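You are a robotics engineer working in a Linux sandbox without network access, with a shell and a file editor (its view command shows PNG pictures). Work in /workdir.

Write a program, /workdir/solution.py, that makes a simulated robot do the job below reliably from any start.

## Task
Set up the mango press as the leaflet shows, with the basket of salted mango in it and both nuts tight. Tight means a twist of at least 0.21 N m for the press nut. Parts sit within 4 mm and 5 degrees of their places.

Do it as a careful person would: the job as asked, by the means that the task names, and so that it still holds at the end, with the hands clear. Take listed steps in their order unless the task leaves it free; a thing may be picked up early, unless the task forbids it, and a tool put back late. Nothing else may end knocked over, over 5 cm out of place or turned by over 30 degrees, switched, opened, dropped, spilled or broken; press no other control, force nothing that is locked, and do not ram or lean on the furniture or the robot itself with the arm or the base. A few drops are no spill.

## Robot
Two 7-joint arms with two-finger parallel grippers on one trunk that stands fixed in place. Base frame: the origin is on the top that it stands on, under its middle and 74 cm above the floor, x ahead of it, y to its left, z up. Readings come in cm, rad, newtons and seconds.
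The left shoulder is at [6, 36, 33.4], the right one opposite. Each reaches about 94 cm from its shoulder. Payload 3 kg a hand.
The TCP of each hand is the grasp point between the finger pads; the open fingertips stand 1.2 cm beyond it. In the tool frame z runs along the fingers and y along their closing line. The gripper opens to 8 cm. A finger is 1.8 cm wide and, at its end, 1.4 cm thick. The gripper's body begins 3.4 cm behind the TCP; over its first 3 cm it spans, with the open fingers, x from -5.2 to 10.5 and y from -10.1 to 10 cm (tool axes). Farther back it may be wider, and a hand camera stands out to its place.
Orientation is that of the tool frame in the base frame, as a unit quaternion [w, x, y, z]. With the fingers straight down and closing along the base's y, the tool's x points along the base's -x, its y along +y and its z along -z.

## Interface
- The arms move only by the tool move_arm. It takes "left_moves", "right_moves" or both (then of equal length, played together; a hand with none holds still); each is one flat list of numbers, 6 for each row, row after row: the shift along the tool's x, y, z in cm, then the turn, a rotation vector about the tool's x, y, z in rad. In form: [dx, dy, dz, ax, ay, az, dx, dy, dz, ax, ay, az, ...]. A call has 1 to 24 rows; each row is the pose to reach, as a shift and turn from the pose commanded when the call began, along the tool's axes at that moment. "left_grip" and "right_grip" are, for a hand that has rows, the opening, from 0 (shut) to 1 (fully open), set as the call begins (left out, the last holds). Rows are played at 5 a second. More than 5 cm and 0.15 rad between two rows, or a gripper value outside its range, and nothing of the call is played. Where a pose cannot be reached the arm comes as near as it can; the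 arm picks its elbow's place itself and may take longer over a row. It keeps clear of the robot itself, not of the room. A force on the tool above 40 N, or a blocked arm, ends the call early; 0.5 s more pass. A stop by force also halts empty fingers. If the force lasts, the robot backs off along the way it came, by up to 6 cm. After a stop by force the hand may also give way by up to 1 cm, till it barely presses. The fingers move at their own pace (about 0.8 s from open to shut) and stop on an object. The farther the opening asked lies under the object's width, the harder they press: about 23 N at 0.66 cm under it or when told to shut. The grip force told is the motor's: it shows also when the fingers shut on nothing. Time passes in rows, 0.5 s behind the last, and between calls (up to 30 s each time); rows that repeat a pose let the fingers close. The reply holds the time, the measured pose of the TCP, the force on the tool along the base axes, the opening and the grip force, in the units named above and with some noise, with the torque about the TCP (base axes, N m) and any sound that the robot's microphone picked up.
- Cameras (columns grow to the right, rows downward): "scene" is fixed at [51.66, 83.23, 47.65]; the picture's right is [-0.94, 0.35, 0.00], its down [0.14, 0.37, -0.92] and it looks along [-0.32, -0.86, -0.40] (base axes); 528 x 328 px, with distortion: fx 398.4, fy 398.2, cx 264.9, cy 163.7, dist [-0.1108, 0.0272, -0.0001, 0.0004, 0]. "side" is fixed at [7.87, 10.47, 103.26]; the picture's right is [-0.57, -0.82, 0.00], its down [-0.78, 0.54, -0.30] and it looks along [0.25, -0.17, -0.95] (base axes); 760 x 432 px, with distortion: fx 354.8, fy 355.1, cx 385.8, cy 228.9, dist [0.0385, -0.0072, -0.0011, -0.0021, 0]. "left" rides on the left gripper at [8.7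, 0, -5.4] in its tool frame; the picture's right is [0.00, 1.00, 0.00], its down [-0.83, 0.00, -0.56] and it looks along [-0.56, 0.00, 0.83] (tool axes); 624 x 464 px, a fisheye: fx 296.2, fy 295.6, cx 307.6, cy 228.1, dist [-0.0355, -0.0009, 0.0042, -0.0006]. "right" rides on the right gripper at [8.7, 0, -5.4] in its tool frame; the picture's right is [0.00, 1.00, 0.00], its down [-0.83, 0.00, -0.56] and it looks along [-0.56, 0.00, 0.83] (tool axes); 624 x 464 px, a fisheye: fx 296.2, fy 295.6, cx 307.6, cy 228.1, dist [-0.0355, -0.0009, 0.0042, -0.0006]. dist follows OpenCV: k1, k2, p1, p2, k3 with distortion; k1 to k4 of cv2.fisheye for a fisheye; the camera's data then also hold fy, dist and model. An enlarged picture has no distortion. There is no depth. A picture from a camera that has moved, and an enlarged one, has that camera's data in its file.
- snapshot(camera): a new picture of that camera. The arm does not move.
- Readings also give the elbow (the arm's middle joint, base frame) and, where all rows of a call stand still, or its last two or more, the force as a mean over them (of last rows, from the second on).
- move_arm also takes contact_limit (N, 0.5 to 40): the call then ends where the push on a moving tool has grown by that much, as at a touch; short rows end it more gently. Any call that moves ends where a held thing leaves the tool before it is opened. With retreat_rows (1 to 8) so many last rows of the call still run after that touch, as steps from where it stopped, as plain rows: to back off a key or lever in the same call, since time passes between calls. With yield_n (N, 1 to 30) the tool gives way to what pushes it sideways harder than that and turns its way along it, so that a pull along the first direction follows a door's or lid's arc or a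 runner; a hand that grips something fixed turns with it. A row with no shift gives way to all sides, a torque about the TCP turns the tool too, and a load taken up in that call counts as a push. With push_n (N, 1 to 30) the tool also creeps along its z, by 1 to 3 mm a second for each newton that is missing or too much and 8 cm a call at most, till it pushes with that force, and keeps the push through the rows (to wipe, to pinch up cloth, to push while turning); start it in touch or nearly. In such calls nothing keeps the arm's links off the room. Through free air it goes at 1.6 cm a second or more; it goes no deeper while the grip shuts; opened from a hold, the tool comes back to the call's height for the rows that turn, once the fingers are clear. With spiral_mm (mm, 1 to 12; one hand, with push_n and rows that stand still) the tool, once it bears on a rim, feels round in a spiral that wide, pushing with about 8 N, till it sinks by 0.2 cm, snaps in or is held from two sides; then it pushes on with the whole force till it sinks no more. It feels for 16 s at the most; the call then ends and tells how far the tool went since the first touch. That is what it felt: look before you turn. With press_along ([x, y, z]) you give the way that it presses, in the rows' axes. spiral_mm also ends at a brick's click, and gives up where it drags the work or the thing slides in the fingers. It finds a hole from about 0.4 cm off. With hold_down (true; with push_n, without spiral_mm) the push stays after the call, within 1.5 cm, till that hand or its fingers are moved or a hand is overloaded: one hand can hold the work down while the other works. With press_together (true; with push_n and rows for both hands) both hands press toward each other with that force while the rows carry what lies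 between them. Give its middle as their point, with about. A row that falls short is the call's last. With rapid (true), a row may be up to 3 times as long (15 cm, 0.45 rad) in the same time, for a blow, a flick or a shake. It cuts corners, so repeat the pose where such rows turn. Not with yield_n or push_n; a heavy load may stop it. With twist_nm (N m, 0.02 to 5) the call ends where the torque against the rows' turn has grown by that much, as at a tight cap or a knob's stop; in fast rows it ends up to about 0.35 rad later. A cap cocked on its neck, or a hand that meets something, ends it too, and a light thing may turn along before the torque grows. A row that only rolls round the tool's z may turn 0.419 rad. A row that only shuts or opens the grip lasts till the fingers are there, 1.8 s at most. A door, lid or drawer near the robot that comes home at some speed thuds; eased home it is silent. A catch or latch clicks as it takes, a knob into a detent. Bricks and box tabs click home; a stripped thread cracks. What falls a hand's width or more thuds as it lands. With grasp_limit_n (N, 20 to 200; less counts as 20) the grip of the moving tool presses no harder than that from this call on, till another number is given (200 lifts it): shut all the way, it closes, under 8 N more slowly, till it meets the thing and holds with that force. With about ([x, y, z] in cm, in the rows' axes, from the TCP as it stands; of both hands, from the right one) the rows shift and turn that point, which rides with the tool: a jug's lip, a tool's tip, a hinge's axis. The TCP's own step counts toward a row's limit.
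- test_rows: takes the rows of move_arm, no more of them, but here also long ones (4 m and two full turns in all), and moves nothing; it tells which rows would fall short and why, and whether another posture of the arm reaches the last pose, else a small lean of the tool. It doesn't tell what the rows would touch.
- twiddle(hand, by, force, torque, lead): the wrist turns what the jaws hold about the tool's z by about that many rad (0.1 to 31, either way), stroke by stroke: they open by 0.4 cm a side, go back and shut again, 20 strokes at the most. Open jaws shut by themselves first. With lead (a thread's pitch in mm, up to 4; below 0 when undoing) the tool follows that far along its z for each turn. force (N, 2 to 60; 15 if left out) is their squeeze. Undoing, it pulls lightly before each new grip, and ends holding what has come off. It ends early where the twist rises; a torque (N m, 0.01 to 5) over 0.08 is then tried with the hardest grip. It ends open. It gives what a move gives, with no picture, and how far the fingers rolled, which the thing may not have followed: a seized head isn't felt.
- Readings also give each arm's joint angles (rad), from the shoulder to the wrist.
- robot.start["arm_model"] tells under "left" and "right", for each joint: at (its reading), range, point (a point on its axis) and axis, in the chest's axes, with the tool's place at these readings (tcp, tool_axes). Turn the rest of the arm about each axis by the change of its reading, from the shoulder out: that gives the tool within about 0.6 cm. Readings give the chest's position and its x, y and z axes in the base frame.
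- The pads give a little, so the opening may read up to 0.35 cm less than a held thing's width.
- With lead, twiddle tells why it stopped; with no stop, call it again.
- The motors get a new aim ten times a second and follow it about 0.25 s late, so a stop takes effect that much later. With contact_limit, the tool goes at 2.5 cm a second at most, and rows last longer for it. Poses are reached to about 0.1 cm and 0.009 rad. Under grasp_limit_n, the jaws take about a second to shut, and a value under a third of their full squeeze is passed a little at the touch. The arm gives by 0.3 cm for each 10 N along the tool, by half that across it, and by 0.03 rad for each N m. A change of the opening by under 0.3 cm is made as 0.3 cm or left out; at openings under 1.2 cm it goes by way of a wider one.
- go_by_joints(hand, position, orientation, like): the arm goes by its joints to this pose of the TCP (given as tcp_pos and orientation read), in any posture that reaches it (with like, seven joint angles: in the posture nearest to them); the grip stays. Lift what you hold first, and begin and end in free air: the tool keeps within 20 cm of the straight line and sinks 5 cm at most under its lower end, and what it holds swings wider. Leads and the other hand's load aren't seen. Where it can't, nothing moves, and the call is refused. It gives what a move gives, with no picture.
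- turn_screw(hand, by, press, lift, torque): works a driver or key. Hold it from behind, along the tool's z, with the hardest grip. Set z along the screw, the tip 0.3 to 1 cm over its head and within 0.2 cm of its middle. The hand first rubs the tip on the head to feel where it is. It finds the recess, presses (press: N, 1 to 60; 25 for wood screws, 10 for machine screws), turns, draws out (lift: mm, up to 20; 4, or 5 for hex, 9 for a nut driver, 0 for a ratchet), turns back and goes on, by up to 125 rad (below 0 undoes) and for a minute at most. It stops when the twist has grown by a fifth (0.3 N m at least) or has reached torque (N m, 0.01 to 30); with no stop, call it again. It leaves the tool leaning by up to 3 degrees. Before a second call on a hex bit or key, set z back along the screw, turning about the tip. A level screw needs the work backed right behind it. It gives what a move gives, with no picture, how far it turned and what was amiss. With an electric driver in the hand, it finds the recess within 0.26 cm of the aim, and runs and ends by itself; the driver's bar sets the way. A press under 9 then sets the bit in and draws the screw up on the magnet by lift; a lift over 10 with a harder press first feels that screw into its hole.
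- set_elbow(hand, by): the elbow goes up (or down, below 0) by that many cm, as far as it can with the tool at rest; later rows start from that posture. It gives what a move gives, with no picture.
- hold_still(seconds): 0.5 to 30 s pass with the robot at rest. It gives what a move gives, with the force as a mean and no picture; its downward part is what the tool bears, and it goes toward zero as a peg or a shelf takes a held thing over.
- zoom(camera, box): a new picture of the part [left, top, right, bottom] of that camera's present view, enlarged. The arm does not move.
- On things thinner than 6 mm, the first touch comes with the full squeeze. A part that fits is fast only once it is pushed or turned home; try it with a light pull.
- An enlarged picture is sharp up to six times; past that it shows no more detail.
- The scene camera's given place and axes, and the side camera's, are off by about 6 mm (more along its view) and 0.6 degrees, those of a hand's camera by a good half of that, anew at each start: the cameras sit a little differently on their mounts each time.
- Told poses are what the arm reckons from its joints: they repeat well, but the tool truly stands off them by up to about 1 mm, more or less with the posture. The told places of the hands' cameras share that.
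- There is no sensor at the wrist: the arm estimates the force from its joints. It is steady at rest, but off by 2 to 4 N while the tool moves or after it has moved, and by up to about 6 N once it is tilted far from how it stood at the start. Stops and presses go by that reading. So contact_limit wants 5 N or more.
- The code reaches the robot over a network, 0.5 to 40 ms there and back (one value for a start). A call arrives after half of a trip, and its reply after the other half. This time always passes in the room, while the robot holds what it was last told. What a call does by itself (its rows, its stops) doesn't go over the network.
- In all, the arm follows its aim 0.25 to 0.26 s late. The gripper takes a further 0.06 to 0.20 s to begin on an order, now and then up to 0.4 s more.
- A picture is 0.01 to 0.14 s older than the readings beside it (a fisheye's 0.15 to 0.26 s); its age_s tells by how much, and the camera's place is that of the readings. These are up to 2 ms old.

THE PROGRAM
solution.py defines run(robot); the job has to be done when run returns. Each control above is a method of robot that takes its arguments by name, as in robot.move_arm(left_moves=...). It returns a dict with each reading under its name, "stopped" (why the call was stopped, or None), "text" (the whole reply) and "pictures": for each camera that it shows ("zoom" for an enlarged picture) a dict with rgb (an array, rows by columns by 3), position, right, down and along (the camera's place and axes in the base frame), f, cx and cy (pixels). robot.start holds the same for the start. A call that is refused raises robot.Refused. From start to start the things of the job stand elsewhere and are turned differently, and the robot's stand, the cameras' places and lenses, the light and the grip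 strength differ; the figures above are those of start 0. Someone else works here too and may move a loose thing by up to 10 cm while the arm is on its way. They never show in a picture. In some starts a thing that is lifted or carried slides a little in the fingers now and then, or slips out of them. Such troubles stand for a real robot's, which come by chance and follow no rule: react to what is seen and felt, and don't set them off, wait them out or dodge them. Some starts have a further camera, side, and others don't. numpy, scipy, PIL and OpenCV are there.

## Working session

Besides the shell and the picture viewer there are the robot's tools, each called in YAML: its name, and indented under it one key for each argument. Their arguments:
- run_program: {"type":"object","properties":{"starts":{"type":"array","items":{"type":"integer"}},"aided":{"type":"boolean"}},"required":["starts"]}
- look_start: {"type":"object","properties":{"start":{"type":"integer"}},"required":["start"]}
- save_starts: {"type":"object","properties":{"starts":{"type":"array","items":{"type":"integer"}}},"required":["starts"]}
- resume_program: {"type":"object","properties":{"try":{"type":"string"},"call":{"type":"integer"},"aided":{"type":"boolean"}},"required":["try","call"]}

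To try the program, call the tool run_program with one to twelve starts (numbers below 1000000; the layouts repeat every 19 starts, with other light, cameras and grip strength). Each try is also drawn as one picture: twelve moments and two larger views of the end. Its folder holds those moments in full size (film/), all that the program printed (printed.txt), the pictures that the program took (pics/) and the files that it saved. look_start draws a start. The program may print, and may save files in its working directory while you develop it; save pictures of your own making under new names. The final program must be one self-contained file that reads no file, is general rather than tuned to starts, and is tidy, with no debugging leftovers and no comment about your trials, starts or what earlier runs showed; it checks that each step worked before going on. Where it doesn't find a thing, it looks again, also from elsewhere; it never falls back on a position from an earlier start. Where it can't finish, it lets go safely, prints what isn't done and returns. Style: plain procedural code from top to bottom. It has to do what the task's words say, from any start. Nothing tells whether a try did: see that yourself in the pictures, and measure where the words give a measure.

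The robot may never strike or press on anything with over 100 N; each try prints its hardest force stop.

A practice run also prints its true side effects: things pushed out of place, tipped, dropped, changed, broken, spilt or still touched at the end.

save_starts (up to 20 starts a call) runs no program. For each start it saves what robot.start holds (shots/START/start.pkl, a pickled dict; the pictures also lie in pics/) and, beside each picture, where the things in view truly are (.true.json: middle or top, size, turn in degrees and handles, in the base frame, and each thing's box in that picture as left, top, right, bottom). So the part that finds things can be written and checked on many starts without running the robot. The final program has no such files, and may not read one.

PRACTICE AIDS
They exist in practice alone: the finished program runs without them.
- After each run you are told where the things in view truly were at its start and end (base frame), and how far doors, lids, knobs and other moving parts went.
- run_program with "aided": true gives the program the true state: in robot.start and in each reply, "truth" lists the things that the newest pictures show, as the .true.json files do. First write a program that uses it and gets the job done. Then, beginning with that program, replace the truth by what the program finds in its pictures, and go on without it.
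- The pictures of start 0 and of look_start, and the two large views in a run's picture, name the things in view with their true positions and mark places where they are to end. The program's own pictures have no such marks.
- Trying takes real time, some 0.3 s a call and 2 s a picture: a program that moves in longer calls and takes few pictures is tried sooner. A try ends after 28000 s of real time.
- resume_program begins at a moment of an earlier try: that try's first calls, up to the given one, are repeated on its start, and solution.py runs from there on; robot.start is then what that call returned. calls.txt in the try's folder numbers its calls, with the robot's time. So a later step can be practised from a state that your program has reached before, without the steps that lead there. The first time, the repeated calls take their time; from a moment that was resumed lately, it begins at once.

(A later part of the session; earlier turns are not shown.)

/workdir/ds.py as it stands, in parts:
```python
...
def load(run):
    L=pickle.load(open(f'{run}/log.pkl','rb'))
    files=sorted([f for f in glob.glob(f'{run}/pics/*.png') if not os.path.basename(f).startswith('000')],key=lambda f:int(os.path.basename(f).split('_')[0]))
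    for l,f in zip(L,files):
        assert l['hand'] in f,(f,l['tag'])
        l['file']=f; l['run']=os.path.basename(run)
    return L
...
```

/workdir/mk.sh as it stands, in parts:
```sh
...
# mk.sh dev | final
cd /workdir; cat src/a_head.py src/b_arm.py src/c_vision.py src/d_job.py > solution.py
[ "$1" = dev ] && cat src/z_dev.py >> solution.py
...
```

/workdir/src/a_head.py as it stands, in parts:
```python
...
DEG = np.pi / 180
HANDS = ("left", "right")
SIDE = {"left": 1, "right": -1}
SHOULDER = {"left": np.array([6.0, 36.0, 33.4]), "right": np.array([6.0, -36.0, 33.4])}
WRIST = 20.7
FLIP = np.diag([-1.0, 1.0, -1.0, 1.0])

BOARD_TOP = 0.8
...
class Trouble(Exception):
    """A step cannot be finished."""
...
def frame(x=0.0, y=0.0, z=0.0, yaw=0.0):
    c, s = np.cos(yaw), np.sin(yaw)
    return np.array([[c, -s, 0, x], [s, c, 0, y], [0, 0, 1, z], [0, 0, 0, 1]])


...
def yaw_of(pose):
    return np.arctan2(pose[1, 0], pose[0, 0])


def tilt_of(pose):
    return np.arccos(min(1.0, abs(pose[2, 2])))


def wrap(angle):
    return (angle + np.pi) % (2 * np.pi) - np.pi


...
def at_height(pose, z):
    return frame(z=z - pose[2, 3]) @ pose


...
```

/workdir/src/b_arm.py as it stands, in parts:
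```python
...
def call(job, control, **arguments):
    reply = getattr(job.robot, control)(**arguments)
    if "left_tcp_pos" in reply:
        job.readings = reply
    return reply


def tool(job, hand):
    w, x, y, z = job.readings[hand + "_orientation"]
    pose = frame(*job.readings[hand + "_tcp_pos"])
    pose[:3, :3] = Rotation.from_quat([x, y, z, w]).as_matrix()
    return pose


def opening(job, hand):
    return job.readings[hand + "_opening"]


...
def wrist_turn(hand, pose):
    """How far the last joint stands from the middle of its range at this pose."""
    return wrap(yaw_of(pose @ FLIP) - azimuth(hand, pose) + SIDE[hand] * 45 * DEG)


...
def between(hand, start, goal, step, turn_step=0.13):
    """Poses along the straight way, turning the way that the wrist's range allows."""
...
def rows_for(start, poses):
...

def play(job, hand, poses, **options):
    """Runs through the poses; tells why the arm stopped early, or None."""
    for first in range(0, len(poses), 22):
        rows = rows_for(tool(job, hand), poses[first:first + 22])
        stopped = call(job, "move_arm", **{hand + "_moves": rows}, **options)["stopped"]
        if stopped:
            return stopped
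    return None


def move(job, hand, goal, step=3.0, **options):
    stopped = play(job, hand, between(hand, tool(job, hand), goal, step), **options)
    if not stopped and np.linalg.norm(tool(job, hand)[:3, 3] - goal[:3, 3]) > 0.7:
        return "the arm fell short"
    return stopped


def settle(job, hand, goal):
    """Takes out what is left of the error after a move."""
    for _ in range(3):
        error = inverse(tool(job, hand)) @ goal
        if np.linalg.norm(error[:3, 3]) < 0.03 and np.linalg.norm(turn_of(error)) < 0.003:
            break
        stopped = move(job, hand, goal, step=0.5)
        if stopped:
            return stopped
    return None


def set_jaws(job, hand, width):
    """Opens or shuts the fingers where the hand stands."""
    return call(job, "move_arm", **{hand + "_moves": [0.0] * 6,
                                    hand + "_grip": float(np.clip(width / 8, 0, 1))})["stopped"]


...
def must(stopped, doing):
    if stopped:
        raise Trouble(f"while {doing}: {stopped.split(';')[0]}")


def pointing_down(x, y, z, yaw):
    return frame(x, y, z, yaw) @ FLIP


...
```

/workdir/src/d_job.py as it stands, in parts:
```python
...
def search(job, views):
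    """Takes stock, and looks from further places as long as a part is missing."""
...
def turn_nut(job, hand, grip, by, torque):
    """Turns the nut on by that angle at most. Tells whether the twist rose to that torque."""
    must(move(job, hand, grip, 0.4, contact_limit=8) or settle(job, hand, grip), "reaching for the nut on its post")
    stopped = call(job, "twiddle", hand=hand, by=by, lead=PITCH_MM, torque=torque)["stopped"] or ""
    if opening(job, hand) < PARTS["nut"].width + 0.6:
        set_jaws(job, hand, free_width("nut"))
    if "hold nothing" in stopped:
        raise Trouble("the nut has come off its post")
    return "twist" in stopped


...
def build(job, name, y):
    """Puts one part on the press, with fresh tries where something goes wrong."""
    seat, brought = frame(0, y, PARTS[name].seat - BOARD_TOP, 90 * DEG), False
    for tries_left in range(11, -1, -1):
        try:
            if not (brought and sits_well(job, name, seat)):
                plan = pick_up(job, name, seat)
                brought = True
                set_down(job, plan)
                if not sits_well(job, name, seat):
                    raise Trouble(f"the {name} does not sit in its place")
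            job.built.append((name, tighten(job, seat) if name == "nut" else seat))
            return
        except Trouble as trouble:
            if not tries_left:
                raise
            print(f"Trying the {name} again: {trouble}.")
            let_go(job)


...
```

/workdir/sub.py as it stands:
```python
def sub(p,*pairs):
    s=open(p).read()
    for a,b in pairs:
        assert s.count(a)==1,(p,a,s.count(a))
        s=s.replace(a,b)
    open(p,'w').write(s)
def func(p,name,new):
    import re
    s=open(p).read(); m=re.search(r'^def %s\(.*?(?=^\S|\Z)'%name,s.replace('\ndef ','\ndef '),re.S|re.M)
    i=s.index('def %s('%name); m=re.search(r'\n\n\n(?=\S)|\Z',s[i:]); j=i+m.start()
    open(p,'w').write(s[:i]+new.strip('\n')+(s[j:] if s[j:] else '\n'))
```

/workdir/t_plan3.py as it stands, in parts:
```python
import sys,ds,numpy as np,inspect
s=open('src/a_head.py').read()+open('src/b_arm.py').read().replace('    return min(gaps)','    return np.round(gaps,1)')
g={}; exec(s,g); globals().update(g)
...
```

run_program:
  starts: [41,37,45,57,58,59,66,74]
  aided: true

```text
start 41: the program ran to its end; ended at 920 s after 427 calls; force stops 0; side effects: none; picture: runs/028_start41/film.png
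truly, at the start (base frame, cm): brine dish middle [38.2, 22.8, 2.1], turned -90.0 degrees; mango basket middle [38.8, -16.2, 4.3], turned -90.0 degrees; pressing plate middle [26.0, 21.8, 2.3], turned -90.0 degrees; pressure block middle [22.2, 13.8, 3.5], turned -158.0 degrees; press bar middle [23.8, -18.9, 1.6], turned -90.0 degrees; press nut middle [22.4, -3.8, 1.5], turned 80.0 degrees; press nut middle [30.5, -25.7, 1.5], turned -90.0 degrees; mango press leaflet middle [56.8, -4.5, 13.3], turned -89.0 degrees; press bed middle [33.0, 3.3, 8.6], turned -90.0 degrees
truly, at the end (base frame, cm): brine dish middle [33.0, 3.3, 4.2], turned -77.0 degrees; mango basket middle [32.9, 3.4, 6.8], turned -89.0 degrees; pressing plate middle [33.0, 3.4, 10.0], turned -65.0 degrees; pressure block middle [33.0, 3.4, 12.0], turned 137.0 degrees; press bar middle [33.0, 3.3, 14.6], turned -90.0 degrees; press nut middle [32.9, -4.5, 16.1], turned -20.0 degrees; press nut middle [33.0, 11.1, 16.1], turned -83.0 degrees; mango press leaflet middle [56.8, -4.5, 13.3], turned -89.0 degrees
Trying the basket again: the basket has been moved.
Trying the basket again: while lifting the basket: stopped in row 8 (right hand): the held thing left the tool.
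Trying the basket again: the basket has been moved.
The mango press is set up, and both nuts are tight.

start 37: the program ran to its end; ended at 446 s after 290 calls; force stops 0; side effects: none; picture: runs/028_start37/film.png
truly, at the start (base frame, cm): brine dish middle [33.2, 27.8, 2.1], turned -90.0 degrees; mango basket middle [33.7, -9.5, 4.3], turned -111.0 degrees; pressing plate middle [22.2, 24.8, 2.3], turned -76.0 degrees; pressure block middle [31.6, 37.1, 3.5], turned -137.0 degrees; press bar middle [17.3, -17.4, 1.6], turned 109.0 degrees; press nut middle [25.0, -12.5, 1.5], turned -75.0 degrees; press nut middle [31.4, -22.1, 1.5], turned 158.0 degrees; mango press leaflet middle [55.3, 9.6, 13.3], turned -90.0 degrees; press bed middle [28.0, 8.3, 8.6], turned -90.0 degrees; press work board middle [28.0, 8.3, 0.4], turned -90.0 degrees
truly, at the end (base frame, cm): brine dish middle [28.0, 8.3, 4.2], turned -76.0 degrees; mango basket middle [28.0, 8.3, 6.8], turned -20.0 degrees; pressing plate middle [28.1, 8.4, 10.0], turned -36.0 degrees; pressure block middle [28.0, 8.3, 12.0], turned -142.0 degrees; press bar middle [28.0, 8.3, 14.6], turned 90.0 degrees; press nut middle [25.0, -12.5, 1.5], turned -75.0 degrees; press nut middle [28.0, 16.1, 16.5], turned 59.0 degrees; mango press leaflet middle [55.3, 9.6, 13.3], turned -90.0 degrees
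Stopped: row 1 steps farther than a row can; nothing moved. Not done: nut, nut.

start 45: the program ran to its end; ended at 906 s after 434 calls; force stops 0; side effects: none; picture: runs/028_start45/film.png
truly, at the start (base frame, cm): brine dish middle [38.2, 22.8, 2.1], turned -90.0 degrees; mango basket middle [38.8, -16.2, 4.3], turned -90.0 degrees; pressing plate middle [21.6, 22.0, 2.3], turned 5.0 degrees; pressure block middle [26.0, 31.6, 3.5], turned -90.0 degrees; press bar middle [23.8, -18.9, 1.6], turned -90.0 degrees; press nut middle [30.9, -20.9, 1.5], turned -31.0 degrees; press nut middle [39.6, -27.1, 1.5], turned 117.0 degrees; mango press leaflet middle [57.4, 3.0, 13.3], turned -92.0 degrees; press bed middle [33.0, 3.3, 8.6], turned -90.0 degrees; press work board middle [33.0, 3.3, 0.4], turned -90.0 degrees
truly, at the end (base frame, cm): brine dish middle [33.0, 3.3, 4.2], turned -123.0 degrees; mango basket middle [33.0, 3.3, 6.8], turned -89.0 degrees; pressing plate middle [33.0, 3.3, 10.0], turned 31.0 degrees; pressure block middle [33.0, 3.3, 12.0], turned -76.0 degrees; press bar middle [32.9, 3.3, 14.6], turned -90.0 degrees; press nut middle [32.9, 11.1, 16.1], turned -56.0 degrees; press nut middle [33.0, -4.5, 16.1], turned 176.0 degrees; mango press leaflet middle [57.4, 3.0, 13.3], turned -92.0 degrees
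Trying the dish again: while lifting the dish: stopped in row 8 (right hand): the held thing left the tool.
Trying the block again: while lifting the block: stopped in row 5 (right hand): the held thing left the tool.
The mango press is set up, and both nuts are tight.

start 57: the program ran to its end; ended at 579 s after 302 calls; force stops 0; side effects: none; picture: runs/028_start57/film.png
truly, at the start (base frame, cm): brine dish middle [38.2, 22.8, 2.1], turned -90.0 degrees; mango basket middle [38.8, -16.2, 4.3], turned -90.0 degrees; pressing plate middle [26.0, 23.5, 2.3], turned 113.0 degrees; pressure block middle [41.0, 32.1, 3.5], turned -174.0 degrees; press bar middle [23.8, -18.9, 1.6], turned -90.0 degrees; press nut middle [28.8, -26.6, 1.5], turned 44.0 degrees; press nut middle [41.6, -27.4, 1.5], turned -121.0 degrees; mango press leaflet middle [58.2, 4.0, 13.3], turned -86.0 degrees; press bed middle [33.0, 3.3, 8.6], turned -90.0 degrees; press work board middle [33.0, 3.3, 0.4], turned -90.0 degrees
truly, at the end (base frame, cm): brine dish middle [33.0, 3.4, 4.2], turned -121.0 degrees; mango basket middle [33.0, 3.3, 6.8], turned -90.0 degrees; pressing plate middle [33.0, 3.4, 10.0], turned 123.0 degrees; pressure block middle [33.0, 3.4, 12.0], turned 152.0 degrees; press bar middle [32.9, 3.3, 14.6], turned -90.0 degrees; press nut middle [32.9, 11.1, 16.1], turned 36.0 degrees; press nut middle [41.6, -27.4, 1.5], turned -121.0 degrees; mango press leaflet middle [58.2, 4.0, 13.3], turned -86.0 degrees
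Stopped: row 1 steps farther than a row can; nothing moved. Not done: nut, nut.

start 58: the program ran to its end; ended at 1022 s after 431 calls; force stops 0; side effects: none; picture: runs/028_start58/film.png
truly, at the start (base frame, cm): brine dish middle [38.2, 22.8, 2.1], turned -90.0 degrees; mango basket middle [38.8, -16.2, 4.3], turned -90.0 degrees; pressing plate middle [27.1, 23.9, 2.3], turned -175.0 degrees; pressure block middle [26.8, 33.9, 3.5], turned 39.0 degrees; press bar middle [23.8, -18.9, 1.6], turned -90.0 degrees; press nut middle [22.0, -1.2, 1.5], turned 27.0 degrees; press nut middle [31.2, -11.7, 1.5], turned -154.0 degrees; mango press leaflet middle [58.2, 2.5, 13.3], turned -95.0 degrees; press bed middle [33.0, 3.3, 8.6], turned -90.0 degrees
truly, at the end (base frame, cm): brine dish middle [33.0, 3.4, 4.2], turned -121.0 degrees; mango basket middle [33.1, 3.4, 6.8], turned -88.0 degrees; pressing plate middle [33.1, 3.3, 10.0], turned -166.0 degrees; pressure block middle [33.1, 3.3, 12.0], turned 50.0 degrees; press bar middle [33.0, 3.2, 14.6], turned -90.0 degrees; press nut middle [33.0, -4.5, 16.1], turned 92.0 degrees; press nut middle [33.0, 11.1, 16.1], turned -160.0 degrees; mango press leaflet middle [58.2, 2.5, 13.3], turned -95.0 degrees
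Trying the nut again: while lifting the nut: stopped in row 4 (right hand): the held thing left the tool.
Trying the nut again: while lifting the nut: stopped in row 4 (right hand): the held thing left the tool.
The mango press is set up, and both nuts are tight.

start 59: the program ran to its end; ended at 812 s after 323 calls; force stops 0; side effects: none; picture: runs/028_start59/film.png
truly, at the start (base frame, cm): brine dish middle [38.2, 17.8, 2.1], turned -90.0 degrees; mango basket middle [38.8, -21.2, 4.3], turned -90.0 degrees; pressing plate middle [23.8, 16.2, 2.3], turned -34.0 degrees; pressure block middle [23.0, 27.1, 3.5], turned -172.0 degrees; press bar middle [23.8, -23.9, 1.6], turned -90.0 degrees; press nut middle [28.6, -21.6, 1.5], turned -103.0 degrees; press nut middle [40.9, -32.0, 1.5], turned -165.0 degrees; mango press leaflet middle [59.6, 3.6, 13.3], turned -95.0 degrees; press bed middle [33.0, -1.7, 8.6], turned -90.0 degrees; press work board middle [33.0, -1.7, 0.4], turned -90.0 degrees
truly, at the end (base frame, cm): brine dish middle [33.0, -1.5, 4.2], turned -166.0 degrees; mango basket middle [33.0, -1.6, 6.8], turned -60.0 degrees; pressing plate middle [33.0, -1.5, 10.0], turned -9.0 degrees; pressure block middle [33.0, -1.5, 12.0], turned -163.0 degrees; press bar middle [33.0, -1.6, 14.6], turned -90.0 degrees; press nut middle [28.6, -21.6, 1.5], turned -104.0 degrees; press nut middle [33.0, 6.3, 16.1], turned -118.0 degrees; mango press leaflet middle [59.6, 3.6, 13.3], turned -95.0 degrees
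Stopped: row 1 steps farther than a row can; nothing moved. Not done: nut, nut.

start 66: the program ran to its end; ended at 975 s after 410 calls; force stops 0; side effects: none; picture: runs/028_start66/film.png
truly, at the start (base frame, cm): brine dish middle [38.2, 12.8, 2.1], turned -90.0 degrees; mango basket middle [38.8, -26.2, 4.3], turned -90.0 degrees; pressing plate middle [27.5, 13.2, 2.3], turned 171.0 degrees; pressure block middle [38.3, 21.9, 3.5], turned -70.0 degrees; press bar middle [23.8, -28.9, 1.6], turned -90.0 degrees; press nut middle [43.3, -35.7, 1.5], turned -82.0 degrees; press nut middle [31.5, -28.1, 1.5], turned 119.0 degrees; mango press leaflet middle [58.6, 3.4, 13.3], turned -87.0 degrees; press bed middle [33.0, -6.7, 8.6], turned -90.0 degrees; press work board middle [33.0, -6.7, 0.4], turned -90.0 degrees
truly, at the end (base frame, cm): brine dish middle [33.0, -6.8, 4.2], turned -121.0 degrees; mango basket middle [33.1, -6.8, 6.8], turned -61.0 degrees; pressing plate middle [33.2, -6.8, 10.0], turned -165.0 degrees; pressure block middle [33.1, -6.8, 12.0], turned -49.0 degrees; press bar middle [33.1, -6.8, 14.6], turned -90.0 degrees; press nut middle [33.0, -14.5, 16.1], turned 60.0 degrees; press nut middle [33.1, 1.1, 16.1], turned 120.0 degrees; mango press leaflet middle [58.6, 3.4, 13.3], turned -87.0 degrees
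Trying the bar again: the bar has been moved.
The mango press is set up, and both nuts are tight.

start 74: the program ran to its end; ended at 967 s after 474 calls; force stops 0; side effects: none; picture: runs/028_start74/film.png
truly, at the start (base frame, cm): brine dish middle [33.2, 12.8, 2.1], turned -90.0 degrees; mango basket middle [33.8, -26.2, 4.3], turned -90.0 degrees; pressing plate middle [17.0, 18.1, 2.3], turned -179.0 degrees; pressure block middle [32.9, 23.5, 3.5], turned 46.0 degrees; press bar middle [18.8, -28.9, 1.6], turned -90.0 degrees; press nut middle [23.7, -26.8, 1.5], turned -123.0 degrees; press nut middle [23.4, -32.7, 1.5], turned -110.0 degrees; mango press leaflet middle [54.1, -8.0, 13.3], turned -91.0 degrees; press bed middle [28.0, -6.7, 8.6], turned -90.0 degrees; press work board middle [28.0, -6.7, 0.4], turned -90.0 degrees
truly, at the end (base frame, cm): brine dish middle [27.9, -6.6, 4.2], turned -105.0 degrees; mango basket middle [27.8, -6.7, 6.8], turned -61.0 degrees; pressing plate middle [27.9, -6.7, 10.0], turned 174.0 degrees; pressure block middle [27.9, -6.7, 12.0], turned 41.0 degrees; press bar middle [27.9, -6.6, 14.6], turned -90.0 degrees; press nut middle [28.0, 1.2, 16.1], turned -124.0 degrees; press nut middle [27.8, -14.4, 16.1], turned -125.0 degrees; mango press leaflet middle [54.1, -8.0, 13.3], turned -91.0 degrees
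Trying the nut again: while lifting the nut: stopped in row 13 (left hand): the held thing left the tool.
Trying the nut again: the nut has been moved.
The mango press is set up, and both nuts are tight.
```

```bash
cd /workdir && for s in 37 57 59; do tail -n 5 runs/028_start$s/log.txt | sed -e "s/{'hand': //; s/'lead.*'torque'//" | cut -c1-200; tail -n 9 runs/028_start$s/calls.txt | tr '\n' '|'; echo; python3 - <<P
import pickle,numpy as np,ds
g=ds.src('a_head','b_arm'); globals().update(g)
L=pickle.load(open('runs/028_start$s/log.pkl','rb'))
for e in L[-4:]: print(e['tag'],e['hand'],e['tool'][:3,3].round(2),round(wrist_turn(e['hand'],e['tool'])/DEG),round(tilt_of(e['tool'])/DEG,1))
P
done
```

```text
[358 p45]   press [27.94, 8.42, 0.8] 0.2 0.58 err [-0.06, 0.12, -0.0] tilt 0 yaw 0
[431 p45] twiddle 'left', 'by': 17.5, : 0.28} 15.76 8 None [27.96, 16.17, 17.08] [1.6, 0.5, -1.5] [0.0, -0.01, 0.03]
[432 p46]   after seated nut err [-0.08, 0.12, 1.5] tilt 0 yaw 59 bed [([28.0, 8.3], 0)]
[433 p46] LET GO row 1 steps farther than a row can; nothing moved
[443 p46] go_by_joints  
281 364.7 s move_arm|282 431.0 s twiddle|283 432.0 s hold_still|284 432.0 s snapshot|285 432.9 s move_arm|286 433.9 s move_arm|287 435.2 s move_arm|288 443.2 s go_by_joints|289 445.8 s move_arm|
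is_home left [27.89 16.21 17.69] 27 9.6
sits_well left [28.3  15.49 22.67] 28 9.6
tighten left [27.93 16.25 20.98] -15 0.4
turn_nut left [27.96 16.17 17.08] 162 0.4
[498 p47]   after seated nut err [0.04, 0.0, 1.9] tilt 0 yaw -161 bed [([33.0, 3.3], 0)]
[564 p47] twiddle 'left', 'by': 17.5, : 0.28} 12.409 7 None [32.92, 11.12, 17.14] [1.1, 0.2, 0.2] [-0.08, 0.05, -0.34]
[564 p48]   after seated nut err [0.04, 0.0, 1.9] tilt 0 yaw 36 bed [([33.0, 3.3], 0)]
[566 p48] LET GO row 1 steps farther than a row can; nothing moved
[576 p48] go_by_joints  
293 503.8 s move_arm|294 563.5 s twiddle|295 564.5 s hold_still|296 564.5 s snapshot|297 566.3 s move_arm|298 567.2 s move_arm|299 568.4 s move_arm|300 576.2 s go_by_joints|301 578.9 s move_arm|
tighten left [32.96 10.98 20.99] -15 0.2
turn_nut left [32.99 11.12 16.85] -119 0.3
turn_nut left [32.98 11.11 16.89] -118 0.8
turn_nut left [32.92 11.12 17.14] 168 0.6
[721 p50]   after seated nut err [0.0, 0.01, 1.9] tilt 0 yaw -118 bed [([33.0, -1.6], 0)]
[795 p50] twiddle 'right', 'by': 17.5, : 0.28} 10.437 8 the twist at the wrist rose to the torque asked for [32.96, 6.35, 17.12] [-0.2, 0.7, -0.9] [-0.17, -0.16, 0.14]
[796 p51]   after seated nut err [0.0, -0.09, 1.9] tilt 0 yaw -118 bed [([33.0, -1.5], 0)]
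[798 p51] LET GO row 1 steps farther than a row can; nothing moved
[809 p51] go_by_joints  
314 728.5 s move_arm|315 795.4 s twiddle|316 796.4 s hold_still|317 796.5 s snapshot|318 798.5 s move_arm|319 799.5 s move_arm|320 800.8 s move_arm|321 808.8 s go_by_joints|322 812.0 s move_arm|
turn_nut right [33.02  6.14 17.07] 97 0.6
turn_nut right [32.99  6.21 17.27] -138 0.3
turn_nut right [32.94  6.2  17.14] -135 0.4
turn_nut right [32.96  6.35 17.12] -177 0.2
```

```bash
cd /workdir && python3 - <<'P'
from sub import sub,func
s=open('src/b_arm.py').read()
i=s.index('def play('); j=s.index('def settle(')
s=s[:i]+'''def play(job, hand, poses, **options):
    """Runs through the poses in one call; tells why the arm stopped early, or None."""
    return call(job, "move_arm", **{hand + "_moves": rows_for(tool(job, hand), poses)}, **options)["stopped"]


def move(job, hand, goal, step=3.0, **options):
    """Goes straight to the goal; tells why the arm stopped early, or None."""
    for _ in range(6):
        poses = between(hand, tool(job, hand), goal, step)
        stopped = play(job, hand, poses[:ROWS], **options)
        if stopped:
            return stopped
        if len(poses) <= ROWS:
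            break
    return "the arm fell short" if np.linalg.norm(tool(job, hand)[:3, 3] - goal[:3, 3]) > 0.7 else None


def unwind(job, hand):
    """Rolls the hand about its own axis till the last joint is in the middle of its range."""
    here, roll = tool(job, hand), SIDE[hand] * (job.readings[hand + "_joint angles"][6] + 45 * DEG)
    count = min(ROWS, 1 + int(abs(roll) / 0.13))
    return play(job, hand, [here @ frame(yaw=roll * row / count) for row in range(1, count + 1)])


'''+s[j:]
open('src/b_arm.py','w').write(s)
sub('src/a_head.py',('WRIST = 20.7\n','WRIST = 20.7\nROWS = 24\n'))
sub('src/d_job.py',
 ('''        raise Trouble("the nut has come off its post")
''','''        raise Trouble("the nut has come off its post")
    must(unwind(job, hand), "turning the open hand back")
'''),
 ('except Trouble as trouble:\n            if not tries_left','except (Trouble, job.robot.Refused) as trouble:\n            if not tries_left'))
P
cat > rep.sh <<'E'
#!/bin/bash
for d in runs/$1*; do python3 - $d <<'P'
import sys,re
t=open(sys.argv[1]+'/log.txt').read(); out=[]; tw=''; y0=None; g=None; fresh=True
for l in t.split('\n'):
    if ' grip ' in l and not g: g=l.split()[3]
    if 'PLAN nut' in l: fresh=True
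    if '] twiddle' in l:
        m=re.search(r"'torque': (\S+)\} (\S+) (\d+) (.*?) \[(.*?)\]",l); tw+=('F' if float(m[1])>.35 else '')+f"{float(m[2]):.0f}"+('R' if 'twist' in m[4] else '' if m[4]=='None' else '?'+m[4][:30])+' '
    if 'seated nut' in l:
        m=re.search(r'yaw (-?\d+)',l)
        if m and fresh: y0=int(m[1]); fresh=False; tw+='| '
        elif m: tw+=f"<{(y0-int(m[1])+180)%360-180}> "
    if re.search('SOUND|ELBOW|CHAOS',l) or ('  stop' in l and 'changed by as much' not in l): out.append(re.sub(r'stopped in row \d+|; the commanded.*?(?=\[)|\(the readings.*?(?=\[)',' ',l)[:150])
print(sys.argv[1][5:],'grip',g,tw); [print('   ',o) for o in out]
P
done
E
./rep.sh 028 | grep grip; grep -h "joint" runs/028_start59/calls.txt | head -3
```

```text
028_start37 grip 21.1 | 16 <176> 
028_start41 grip 20.4 | 18 <-76> 18 <-154> 8R <8> F3?it turns too hard, or the stro <8> <8> | 18 <-80> 18 <-158> 5R <6> F5?it turns too hard, or the stro <6> <6> 
028_start45 grip 33.3 | 18 <-78> 18 <-152> 3R <12> F6 <12> <12> | 18 <-74> 18 <-152> 4R <15> F6 <16> <16> 
028_start57 grip 40.1 | 18 <-76> 18 <-153> 12 <10> 
028_start58 grip 45.2 | 18 <-76> 18 <-149> 5R <13> F6 <14> <14> | 18 <-76> 18 <-155> 14R <12> F6 <13> <13> 
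028_start59 grip 31.0 | 18 <-74> 18 <-152> 12 <10> 13 <12> 13 <13> 10R <13> 
028_start66 grip 20.5 | 18 <-86> 18 <-165> 4R <13> F5R <14> <14> | 18 <-85> 18 <-165> 14 <14> 4R <14> F6 <15> <15> 
028_start74 grip 26.3 | 18 <-84> 18 <-163> 12 <12> 3R <10> F6 <14> <14> | 18 <-80> 18 <-169> 5R <8> F6 <11> <11> 
16 24.9 s go_by_joints
31 46.6 s go_by_joints
321 808.8 s go_by_joints
```

```bash
cd /workdir && grep "too hard" runs/028_start41/log.txt | cut -c1-330; for r in 023_start31 024_start28 025_start24; do echo == $r; cat runs/$r/printed.txt | cut -c1-200 | head -50; done; ls src
```

```text
[642 p53] twiddle {'hand': 'left', 'by': 6.0, 'lead': 1.25, 'torque': 0.4} 3.176 4 it turns too hard, or the strokes slip, at about 0.28 N m [32.92, 11.15, 17.24] [0.2, 0.1, -0.2] [-0.12, 0.02, 0.09]
[910 p65] twiddle {'hand': 'left', 'by': 6.0, 'lead': 1.25, 'torque': 0.4} 5.411 5 it turns too hard, or the strokes slip, at about 0.38 N m [32.88, -4.44, 17.37] [1.2, 0.5, -0.8] [-0.21, 0.08, 0.03]
== 023_start31
[2.513, -0.204, -2.707, 2.911, -1.091, 0.094, 0.108] [19.1, 41.29, 62.8]
the arm fell short
time_s: 225.0
left_tcp_pos: [35.13, 33.34, 6.78]
left_orientation: [0.001, 0.379, 0.926, 0.0]
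left_wrist_force: [-1.1, -1.4, 0.9]
left_wrist_torque: [0.04, -0.1, -0.08]
left_opening: 3.99
left_gripper_force: 23.8
left_joint angles: [2.22, -0.021, -2.182, 3.035, -0.168, 0.096, -0.574]
left_elbow: [14.61, 36.18, 64.9]
left hand out of reach, approached as far as the arm can: row 2 (row 2: joint 4 at its end (1 is at the shoulder); short by 0.5 cm and 0.0 rad)
right_tcp_pos: [58.01, -26.09, 38.88]
right_orientation: [-0.001, 0.0, 1.0, 0.001]
right_wrist_force: [0.0, -0.4, 0.1]
right_wrist_torque: [-0.03, 0.03, 0.0]
right_opening: 3.43
right_gripper_force: 0.0
right_joint angles: [0.208, -0.091, -0.019, 2.028, 0.0, 1.206, 0.187]
right_elbow: [11.3, -35.08, 65.61]
left joints allow a turn about the tool's z of: [0.698, -2.618]
chest position: [-0.02, 0.0, 33.39]
chest axes: [[1.0, 0.0001, 0.0
None
time_s: 228.4
left_tcp_pos: [35.18, 33.29, 22.18]
left_orientation: [-0.001, 0.38, 0.925, -0.001]
left_wrist_force: [1.3, -0.2, -1.4]
left_wrist_torque: [0.0, 0.27, -0.21]
left_opening: 3.99
left_gripper_force: 24.0
left_joint angles: [2.44, 0.955, -2.22, 2.934, 0.822, 1.093, -1.293]
left_elbow: [-7.31, 16.2, 55.7]
right_tcp_pos: [58.01, -26.08, 38.88]
right_orientation: [-0.001, 0.0, 1.0, 0.001]
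right_wrist_force: [-0.4, -0.1, 0.0]
right_wrist_torque: [-0.08, 0.0, -0.01]
right_opening: 3.43
rig
[]
== 024_start28
after twiddle [(100.0, [33.0, 1.2, 16.1])] [33.01, 1.16, 16.87] [0.492, -0.03, 0.421, 2.59, 0.026, 0.581, -1.309]
free 0.05
free -0.01
shut 0.03 43.9
-0.9:0.34 | -2.3:0.41 | -3.6:0.4 97.0 0.28 | -5.3:0.33 | -6.8:0.22 | -8.4:0.3 97.0 0.22 | -9.7:0.27 | -11.1:0.27 | -12.6:0.19 97.0 0.22 | -14.1:0.28 | -15.9:0.24 | -17.2:0.07 97.0 0.09 | -18.9:0.14 | 
open 0.03 [(97.0, [33.0, 1.3, 16.1])]
free -0.03
free 0.02
shut -0.04 43.4
1.1:-0.2 | 2.4:-0.21 | 4.1:-0.12 97.0 -0.04 | 5.5:-0.14 | 7.1:-0.18 | 8.3:-0.07 97.0 -0.04 | 9.9:-0.09 | 11.3:-0.08 | 12.7:-0.11 98.0 0.01 | 14.2:-0.06 | 15.8:0.05 | 17.3:0.02 98.0 0.08 | 18.8:0.02 | 
open 0.09 [(106.0, [33.0, 1.3, 16.1])]
== 025_start24
after twiddle [(154.0, [33.0, 11.2, 16.1])] [32.99, 11.12, 17.05] [1.04, -0.244, -0.323, 2.817, -0.154, 0.565, -0.939]
free 0.08
free 0.0
shut 0.0 20.8
-1.4:0.2 | -2.8:0.24 | -4.3:0.33 154.0 0.29 | -5.7:0.21 | -7.2:0.18 | -8.5:0.28 154.0 0.21 | -10.1:0.09 | -11.4:-0.07 | -12.9:0.07 154.0 0.02 | -14.5:0.07 | -16.2:0.19 | -17.3:0.0 154.0 -0.08 | -18.6:
open 0.06 [(154.0, [33.0, 11.2, 16.1])]
free 0.02
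free -0.05
shut -0.04 21.0
0.9:-0.24 | 2.5:-0.15 | 3.8:-0.1 154.0 -0.07 | 5.2:-0.19 | 6.6:-0.09 | 8.3:-0.1 154.0 -0.14 | 9.7:-0.1 | 11.0:-0.11 | 12.5:0.11 154.0 0.22 | 13.9:-0.07 | 15.5:0.1 | 16.8:0.05 154.0 0.18 | 18.2:-0.04 |
open 0.03 [(159.0, [33.0, 11.3, 16.1])]
a_head.py
aided_job.py
aided_survey.py
b_arm.py
c_vision.py
d_job.py
t_elbow.py
t_elbow2.py
t_lift.py
t_park.py
t_reach.py
t_twist.py
z_dev.py
```

```bash
cd /workdir
grep -n -A3 twiddle runs/028_start58/calls.txt | head -12 | tr '\n' '|'; echo; grep -n -A2 twiddle runs/028_start41/calls.txt | head -32 | tr '\n' '|'; grep -m3 -E "seated nut|twiddle" runs/028_start58/log.txt | cut -c1-200; grep -m3 -E "seated nut|twiddle" runs/028_start41/log.txt | cut -c1-200
cat > src/t_curve.py <<'P'

def nut_yaw(job,hand):
    r=call(job,'snapshot',camera=hand); p=tool(job,hand)[:3,3]
    c=[t for t in r['truth'] if t['name']=='press nut']
    return min(c,key=lambda t:np.linalg.norm(np.array(t['centre'])-p))['yaw']
def roll(job,hand,rows,**k):
    return call(job,'move_arm',**{hand+'_moves':[float(v) for a in rows for v in (0,0,0,0,0,a)]},**k)
def run(robot):
    job=Record(robot=robot,readings=robot.start,hand='left',board=None,mount={h:np.eye(4) for h in HANDS})
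    call(job,'hold_still',seconds=0.5)
    hand=job.hand=min(HANDS,key=lambda h:tool(job,h)[2,3])
    y0=Y0
    home=at_height(tool(job,hand),17.0)
    def togo(): return (nut_yaw(job,hand)-y0)%360
    print(hand,togo())
    unwind(job,hand); here=at_height(tool(job,hand),17.0); settle(job,hand,here)
    set_jaws(job,hand,0)
    a=(togo()-14)*DEG
    roll(job,hand,np.linspace(0,a,24)[1:])
    set_jaws(job,hand,4.5); unwind(job,hand); 
    for rep in range(3):
        settle(job,hand,here@frame(yaw=rep*10*DEG))
        set_jaws(job,hand,0); print('grip',job.readings[hand+'_gripper_force'],opening(job,hand))
        t0=yaw_of(tool(job,hand)); out=[]
        for i in range(24):
            r=roll(job,hand,[1.3*DEG]); tz=r[hand+'_wrist_torque'][2]
            more=[call(job,'hold_still',seconds=0.5)[hand+'_wrist_torque'][2] for _ in range(2)]
            ang=(y0-nut_yaw(job,hand)+180)%360-180
            out.append((round(wrap(t0-yaw_of(tool(job,hand)))/DEG,1),ang,tz,*more))
        print(' '.join(f"{a}/{b:.0f}:{c:.2f},{(d+e)/2:.2f}" for a,b,c,d,e in out))
        for k in range(6):
            ang=(y0-nut_yaw(job,hand)+180)%360-180
            if ang<-10: break
            roll(job,hand,np.linspace(0,-(ang+14)*DEG,6)[1:])
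        set_jaws(job,hand,4.5)
P
```

```text
281:281 439.6 s twiddle|282-282 440.7 s hold_still|283-283 440.7 s snapshot|284-284 444.1 s move_arm|--|288:288 512.0 s twiddle|289-289 513.0 s hold_still|290-290 513.0 s snapshot|291-291 516.4 s move_arm|--|295:295 584.4 s twiddle|296-296 585.4 s hold_still|
321:321 470.1 s twiddle|322-322 471.1 s hold_still|323-323 471.1 s snapshot|--|328:328 539.5 s twiddle|329-329 540.5 s hold_still|330-330 540.6 s snapshot|--|335:335 606.7 s twiddle|336-336 607.7 s hold_still|337-337 607.7 s snapshot|--|342:342 641.8 s twiddle|343-343 642.8 s hold_still|344-344 642.8 s snapshot|--|398:398 761.5 s twiddle|399-399 762.5 s hold_still|400-400 762.5 s snapshot|--|405:405 830.6 s twiddle|406-406 831.6 s hold_still|407-407 831.6 s snapshot|--|412:412 866.1 s twiddle|413-413 867.2 s hold_still|414-414 867.2 s snapshot|--|419:419 910.5 s twiddle|420-420 911.5 s hold_still|421-421 911.5 s snapshot|[362 p44]   seated nut [0.0, -0.03, 0.18] 0.1 0.74 err [0.12, 0.02, 0.12] tilt 0 yaw -146
[440 p45] twiddle {'hand': 'right', 'by': 17.5, 'lead': 1.25, 'torque': 0.28} 17.506 7 None [33.04, 11.15, 16.92] [-1.0, 0.0, 4.2] [-0.07, -0.23, 0.08]
[441 p46]   after seated nut err [0.04, 0.15, 1.5] tilt 0 yaw -70 bed [([33.0, 3.3], 0)]
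[396 p49]   seated nut [0.04, -0.01, 0.16] 0.7 0.67 err [-0.11, 0.2, 0.19] tilt 0 yaw -75
[470 p50] twiddle {'hand': 'left', 'by': 17.5, 'lead': 1.25, 'torque': 0.28} 17.506 7 None [32.99, 11.15, 16.88] [-0.4, 0.3, 1.2] [-0.25, -0.15, 0.03]
[471 p51]   after seated nut err [-0.12, 0.12, 1.5] tilt 0 yaw 1 bed [([33.0, 3.3], 0)]
```

```bash
cd /workdir && cat > mkt.sh <<'E'
#!/bin/bash
# mkt.sh test_name 'extra python line'
cd /workdir; (cat src/a_head.py src/b_arm.py src/c_vision.py src/d_job.py src/z_dev.py src/t_$1.py; echo "$2") > solution.py; python3 -c "import solution" && rm -rf __pycache__
E
chmod +x mkt.sh; ./mkt.sh curve "Y0=-146"
```

```text
(no output)
```

resume_program:
  try: "028_start58"
  call: 288
  aided: true

```text
start 58: the program ran to its end; ended at 753 s after 322 calls; force stops 0; side effects: none; picture: runs/029_start58/film.png
truly, at the start (base frame, cm): brine dish middle [38.2, 22.8, 2.1], turned -90.0 degrees; mango basket middle [38.8, -16.2, 4.3], turned -90.0 degrees; pressing plate middle [27.1, 23.9, 2.3], turned -175.0 degrees; pressure block middle [26.8, 33.9, 3.5], turned 39.0 degrees; press bar middle [23.8, -18.9, 1.6], turned -90.0 degrees; press nut middle [22.0, -1.2, 1.5], turned 27.0 degrees; press nut middle [31.2, -11.7, 1.5], turned -154.0 degrees; mango press leaflet middle [58.2, 2.5, 13.3], turned -95.0 degrees; press bed middle [33.0, 3.3, 8.6], turned -90.0 degrees
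truly, at the end (base frame, cm): brine dish middle [33.0, 3.5, 4.2], turned -121.0 degrees; mango basket middle [33.0, 3.5, 6.8], turned -88.0 degrees; pressing plate middle [33.0, 3.4, 10.0], turned -166.0 degrees; pressure block middle [33.1, 3.4, 12.0], turned 50.0 degrees; press bar middle [32.9, 3.4, 14.6], turned -90.0 degrees; press nut middle [22.0, -1.2, 1.5], turned 27.0 degrees; press nut middle [33.0, 11.2, 16.1], turned -133.0 degrees; press bed middle [33.0, 3.4, 8.6], turned -90.0 degrees; press work board middle [33.0, 3.3, 0.4], turned -90.0 degrees; mango press leaflet middle [58.2, 2.5, 13.3], turned -95.0 degrees
right 149.0
grip 45.1 2.92
1.1/-14:0.02,0.01 2.5/-12:0.02,0.04 3.8/-11:-0.03,-0.03 5.1/-10:-0.01,-0.01 6.2/-9:0.05,0.05 7.8/-7:0.10,0.08 9.1/-6:0.07,0.05 10.0/-5:0.04,0.07 11.6/-3:0.07,0.06 13.0/-2:0.10,0.07 14.0/-1:0.09,0.09 15.6/1:0.13,0.11 16.6/2:0.15,0.04 17.9/3:0.07,0.09 19.5/4:0.11,-0.03 20.5/6:0.18,0.03 22.1/7:0.15,0.10 23.1/8:0.16,0.10 24.3/9:0.18,0.06 25.6/10:0.20,0.03 26.9/11:0.24,0.06 28.2/11:0.25,-0.06 29.5/11:0.18,0.18 30.9/11:0.22,0.17
grip 45.0 2.88
1.3/-13:-0.07,-0.10 2.3/-11:-0.06,-0.05 3.8/-10:-0.10,-0.09 5.3/-9:-0.10,-0.12 6.6/-7:-0.12,-0.12 7.9/-6:-0.08,-0.12 8.8/-5:-0.13,-0.15 10.1/-4:-0.08,-0.11 11.6/-3:-0.08,-0.13 13.0/-1:-0.08,-0.13 14.2/0:-0.01,-0.13 15.5/1:-0.04,-0.15 16.6/2:-0.07,-0.10 18.3/2:-0.11,-0.15 19.4/2:-0.12,-0.17 20.8/2:-0.07,-0.15 21.9/2:-0.04,-0.13 23.2/3:-0.03,-0.10 24.8/5:-0.07,-0.10 26.0/6:0.02,-0.15 27.3/7:-0.01,-0.06 28.5/8:0.13,-0.13 29.8/8:0.20,0.07 31.0/9:0.23,0.03
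grip 45.1 2.84
1.0/-12:0.11,0.11 2.3/-10:0.09,0.07 3.9/-9:0.08,0.08 4.8/-8:0.07,0.06 6.0/-7:0.07,0.10 7.4/-5:0.13,0.11 8.9/-4:0.04,0.04 10.1/-2:0.06,-0.01 11.6/-1:0.04,-0.03 12.8/0:0.05,0.01 13.8/2:0.04,-0.04 15.3/3:0.13,0.08 16.7/5:0.15,0.05 17.7/6:0.17,0.12 19.1/7:0.14,-0.01 20.4/8:0.29,0.21 21.8/9:0.32,0.08 23.0/10:0.26,0.12 24.1/12:0.34,0.12 25.3/13:0.42,0.32 26.6/14:0.41,0.20 28.2/15:0.46,0.14 29.1/16:0.48,0.25 30.6/16:0.55,0.34
```

```bash
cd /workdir
grep -E "\] +seated nut" runs/028_start41/log.txt | cut -c1-120
cat > src/t_weak.py <<'P'

def nut_yaw(job,hand):
    r=call(job,'snapshot',camera=hand); p=tool(job,hand)[:3,3]
    c=[t for t in r['truth'] if t['name']=='press nut']
    return min(c,key=lambda t:np.linalg.norm(np.array(t['centre'])-p))['yaw']
def roll(job,hand,rows,**k):
    return call(job,'move_arm',**{hand+'_moves':[float(v) for a in rows for v in (0,0,0,0,0,a)]},**k)
def run(robot):
    job=Record(robot=robot,readings=robot.start,hand='left',board=None,mount={h:np.eye(4) for h in HANDS})
    call(job,'hold_still',seconds=0.5)
    hand=job.hand=min(HANDS,key=lambda h:tool(job,h)[2,3])
    def ang(): return (Y0-nut_yaw(job,hand)+180)%360-180
    print(hand,ang(),tool(job,hand)[:3,3])
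    unwind(job,hand); here=tool(job,hand); here=pointing_down(*XY,17.0,yaw_of(here@FLIP))
    def grip(z=17.0,yaw=0):
        set_jaws(job,hand,4.5); unwind(job,hand); g=at_height(here,z)@frame(yaw=yaw); move(job,hand,g); settle(job,hand,g); set_jaws(job,hand,0)
    def loosen():
        for k in range(5):
            if ang()<-3: return
            grip(); roll(job,hand,np.linspace(0,-0.5,3)[1:])
    for label,z,step,n in PLAN:
        loosen(); out=[ang()]
        for rep in range(3):
            grip(z,-0.6+0.17*rep); r=roll(job,hand,np.arange(1,n+1)*step); out.append((ang(),r[hand+'_wrist_torque'][2],r['stopped']) if r['stopped'] else ang())
        print(label,z,step,n,out)
    set_jaws(job,hand,4.5)
P
./mkt.sh weak "Y0=-14; XY=(32.92,-4.45); PLAN=[('slow',17.0,0.05,24),('mid',17.0,0.14,14),('fast',17.0,0.4,5),('fast hi',17.3,0.4,5),('fast lo',16.75,0.4,5),('mid hi',17.3,0.14,14)]"
```

```text
[396 p49]   seated nut [0.04, -0.01, 0.16] 0.7 0.67 err [-0.11, 0.2, 0.19] tilt 0 yaw -75
[645 p55]   seated nut [-0.08, -0.03, -0.01] 0.4 0.72 err [-0.13, 0.05, 0.07] tilt 0 yaw -83
[690 p61]   seated nut [0.06, 0.01, 0.16] 0.6 0.75 err [-0.13, 0.21, 0.23] tilt 0 yaw -14
[914 p67]   seated nut [0.12, 0.03, 0.11] 0.8 0.67 err [-0.09, 0.23, 0.13] tilt 0 yaw -20
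```

resume_program:
  try: "028_start41"
  call: 419
  aided: true

```text
start 41: the program ran to its end; ended at 1282 s after 369 calls; force stops 0; side effects: none; picture: runs/030_start41/film.png
truly, at the start (base frame, cm): brine dish middle [38.2, 22.8, 2.1], turned -90.0 degrees; mango basket middle [38.8, -16.2, 4.3], turned -90.0 degrees; pressing plate middle [26.0, 21.8, 2.3], turned -90.0 degrees; pressure block middle [22.2, 13.8, 3.5], turned -158.0 degrees; press bar middle [23.8, -18.9, 1.6], turned -90.0 degrees; press nut middle [22.4, -3.8, 1.5], turned 80.0 degrees; press nut middle [30.5, -25.7, 1.5], turned -90.0 degrees; mango press leaflet middle [56.8, -4.5, 13.3], turned -89.0 degrees; press bed middle [33.0, 3.3, 8.6], turned -90.0 degrees
truly, at the end (base frame, cm): brine dish middle [33.0, 3.1, 4.2], turned -77.0 degrees; mango basket middle [32.9, 3.2, 6.8], turned -90.0 degrees; pressing plate middle [33.0, 3.3, 10.0], turned -65.0 degrees; pressure block middle [33.0, 3.2, 12.0], turned 137.0 degrees; press bar middle [33.0, 3.1, 14.6], turned -90.0 degrees; press nut middle [32.9, -4.6, 16.1], turned -26.0 degrees; press nut middle [33.0, 11.0, 16.1], turned -84.0 degrees; press bed middle [33.0, 3.2, 8.6], turned -91.0 degrees; press work board middle [33.0, 3.3, 0.4], turned -90.0 degrees; mango press leaflet middle [56.8, -4.5, 13.3], turned -89.0 degrees
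left 6.0 [32.89 -4.45 17.37]
slow 17.0 0.05 24 [-13.0, 7.0, 7.0, 7.0]
mid 17.0 0.14 14 [-13.0, 7.0, 7.0, 7.0]
fast 17.0 0.4 5 [-13.0, 8.0, 9.0, 9.0]
fast hi 17.3 0.4 5 [8.0, 9.0, 10.0, 10.0]
fast lo 16.75 0.4 5 [10.0, 11.0, 11.0, 12.0]
mid hi 17.3 0.14 14 [12.0, 12.0, 12.0, 12.0]
```

```bash
cd /workdir && python3 - <<'P'
from sub import sub
sub('src/t_weak.py',
 ("for k in range(5):","for k in range(10):"),
 ("grip(); roll(job,hand,np.linspace(0,-0.5,3)[1:])","grip(16.75,0.1*k); roll(job,hand,[-0.4,-0.8])"),
 ("for rep in range(3):","for rep in range(4):"),
 ("grip(z,-0.6+0.17*rep); r=roll(job,hand,np.arange(1,n+1)*step);","grip(z,-0.6+0.17*rep); r=roll(job,hand,np.arange(1,n+1)*step,**({'rapid':True} if step>0.42 else {}));"))
P
./mkt.sh weak "Y0=-14; XY=(32.92,-4.45); PLAN=[('fast lo',16.75,0.4,5),('fast hi',17.3,0.4,5),('rapid',17.0,0.45,5),('fast',17.0,0.4,5),('mid lo',16.75,0.14,14),('short',16.9,0.4,2),('long',16.9,0.4,8)]"
```

```text
(no output)
```

resume_program:
  try: "028_start41"
  call: 419
  aided: true

```text
start 41: the program ran to its end; ended at 1345 s after 411 calls; force stops 0; side effects: none; picture: runs/031_start41/film.png
truly, at the start (base frame, cm): brine dish middle [38.2, 22.8, 2.1], turned -90.0 degrees; mango basket middle [38.8, -16.2, 4.3], turned -90.0 degrees; pressing plate middle [26.0, 21.8, 2.3], turned -90.0 degrees; pressure block middle [22.2, 13.8, 3.5], turned -158.0 degrees; press bar middle [23.8, -18.9, 1.6], turned -90.0 degrees; press nut middle [22.4, -3.8, 1.5], turned 80.0 degrees; press nut middle [30.5, -25.7, 1.5], turned -90.0 degrees; mango press leaflet middle [56.8, -4.5, 13.3], turned -89.0 degrees; press bed middle [33.0, 3.3, 8.6], turned -90.0 degrees
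truly, at the end (base frame, cm): brine dish middle [33.0, 3.0, 4.2], turned -78.0 degrees; mango basket middle [33.0, 3.1, 6.8], turned -90.0 degrees; pressing plate middle [33.1, 3.1, 10.0], turned -66.0 degrees; pressure block middle [33.0, 3.1, 12.0], turned 136.0 degrees; press bar middle [32.9, 3.0, 14.6], turned -91.0 degrees; press nut middle [32.8, -4.7, 16.1], turned -25.0 degrees; press nut middle [33.1, 10.9, 16.1], turned -84.0 degrees; press bed middle [32.9, 3.1, 8.6], turned -91.0 degrees; press work board middle [33.1, 3.4, 0.4], turned -90.0 degrees; mango press leaflet middle [56.8, -4.5, 13.3], turned -89.0 degrees
left 6.0 [32.89 -4.45 17.37]
fast lo 16.75 0.4 5 [-30.0, 7.0, 7.0, 9.0, 10.0]
fast hi 17.3 0.4 5 [-44.0, 8.0, 8.0, 9.0, 10.0]
rapid 17.0 0.45 5 [-24.0, 7.0, 9.0, 10.0, 10.0]
fast 17.0 0.4 5 [-24.0, 8.0, 8.0, 10.0, 11.0]
mid lo 16.75 0.14 14 [-32.0, 6.0, 7.0, 7.0, 7.0]
short 16.9 0.4 2 [-30.0, 3.0, 8.0, 8.0, 8.0]
long 16.9 0.4 8 [-27.0, 9.0, 10.0, 10.0, 11.0]
```

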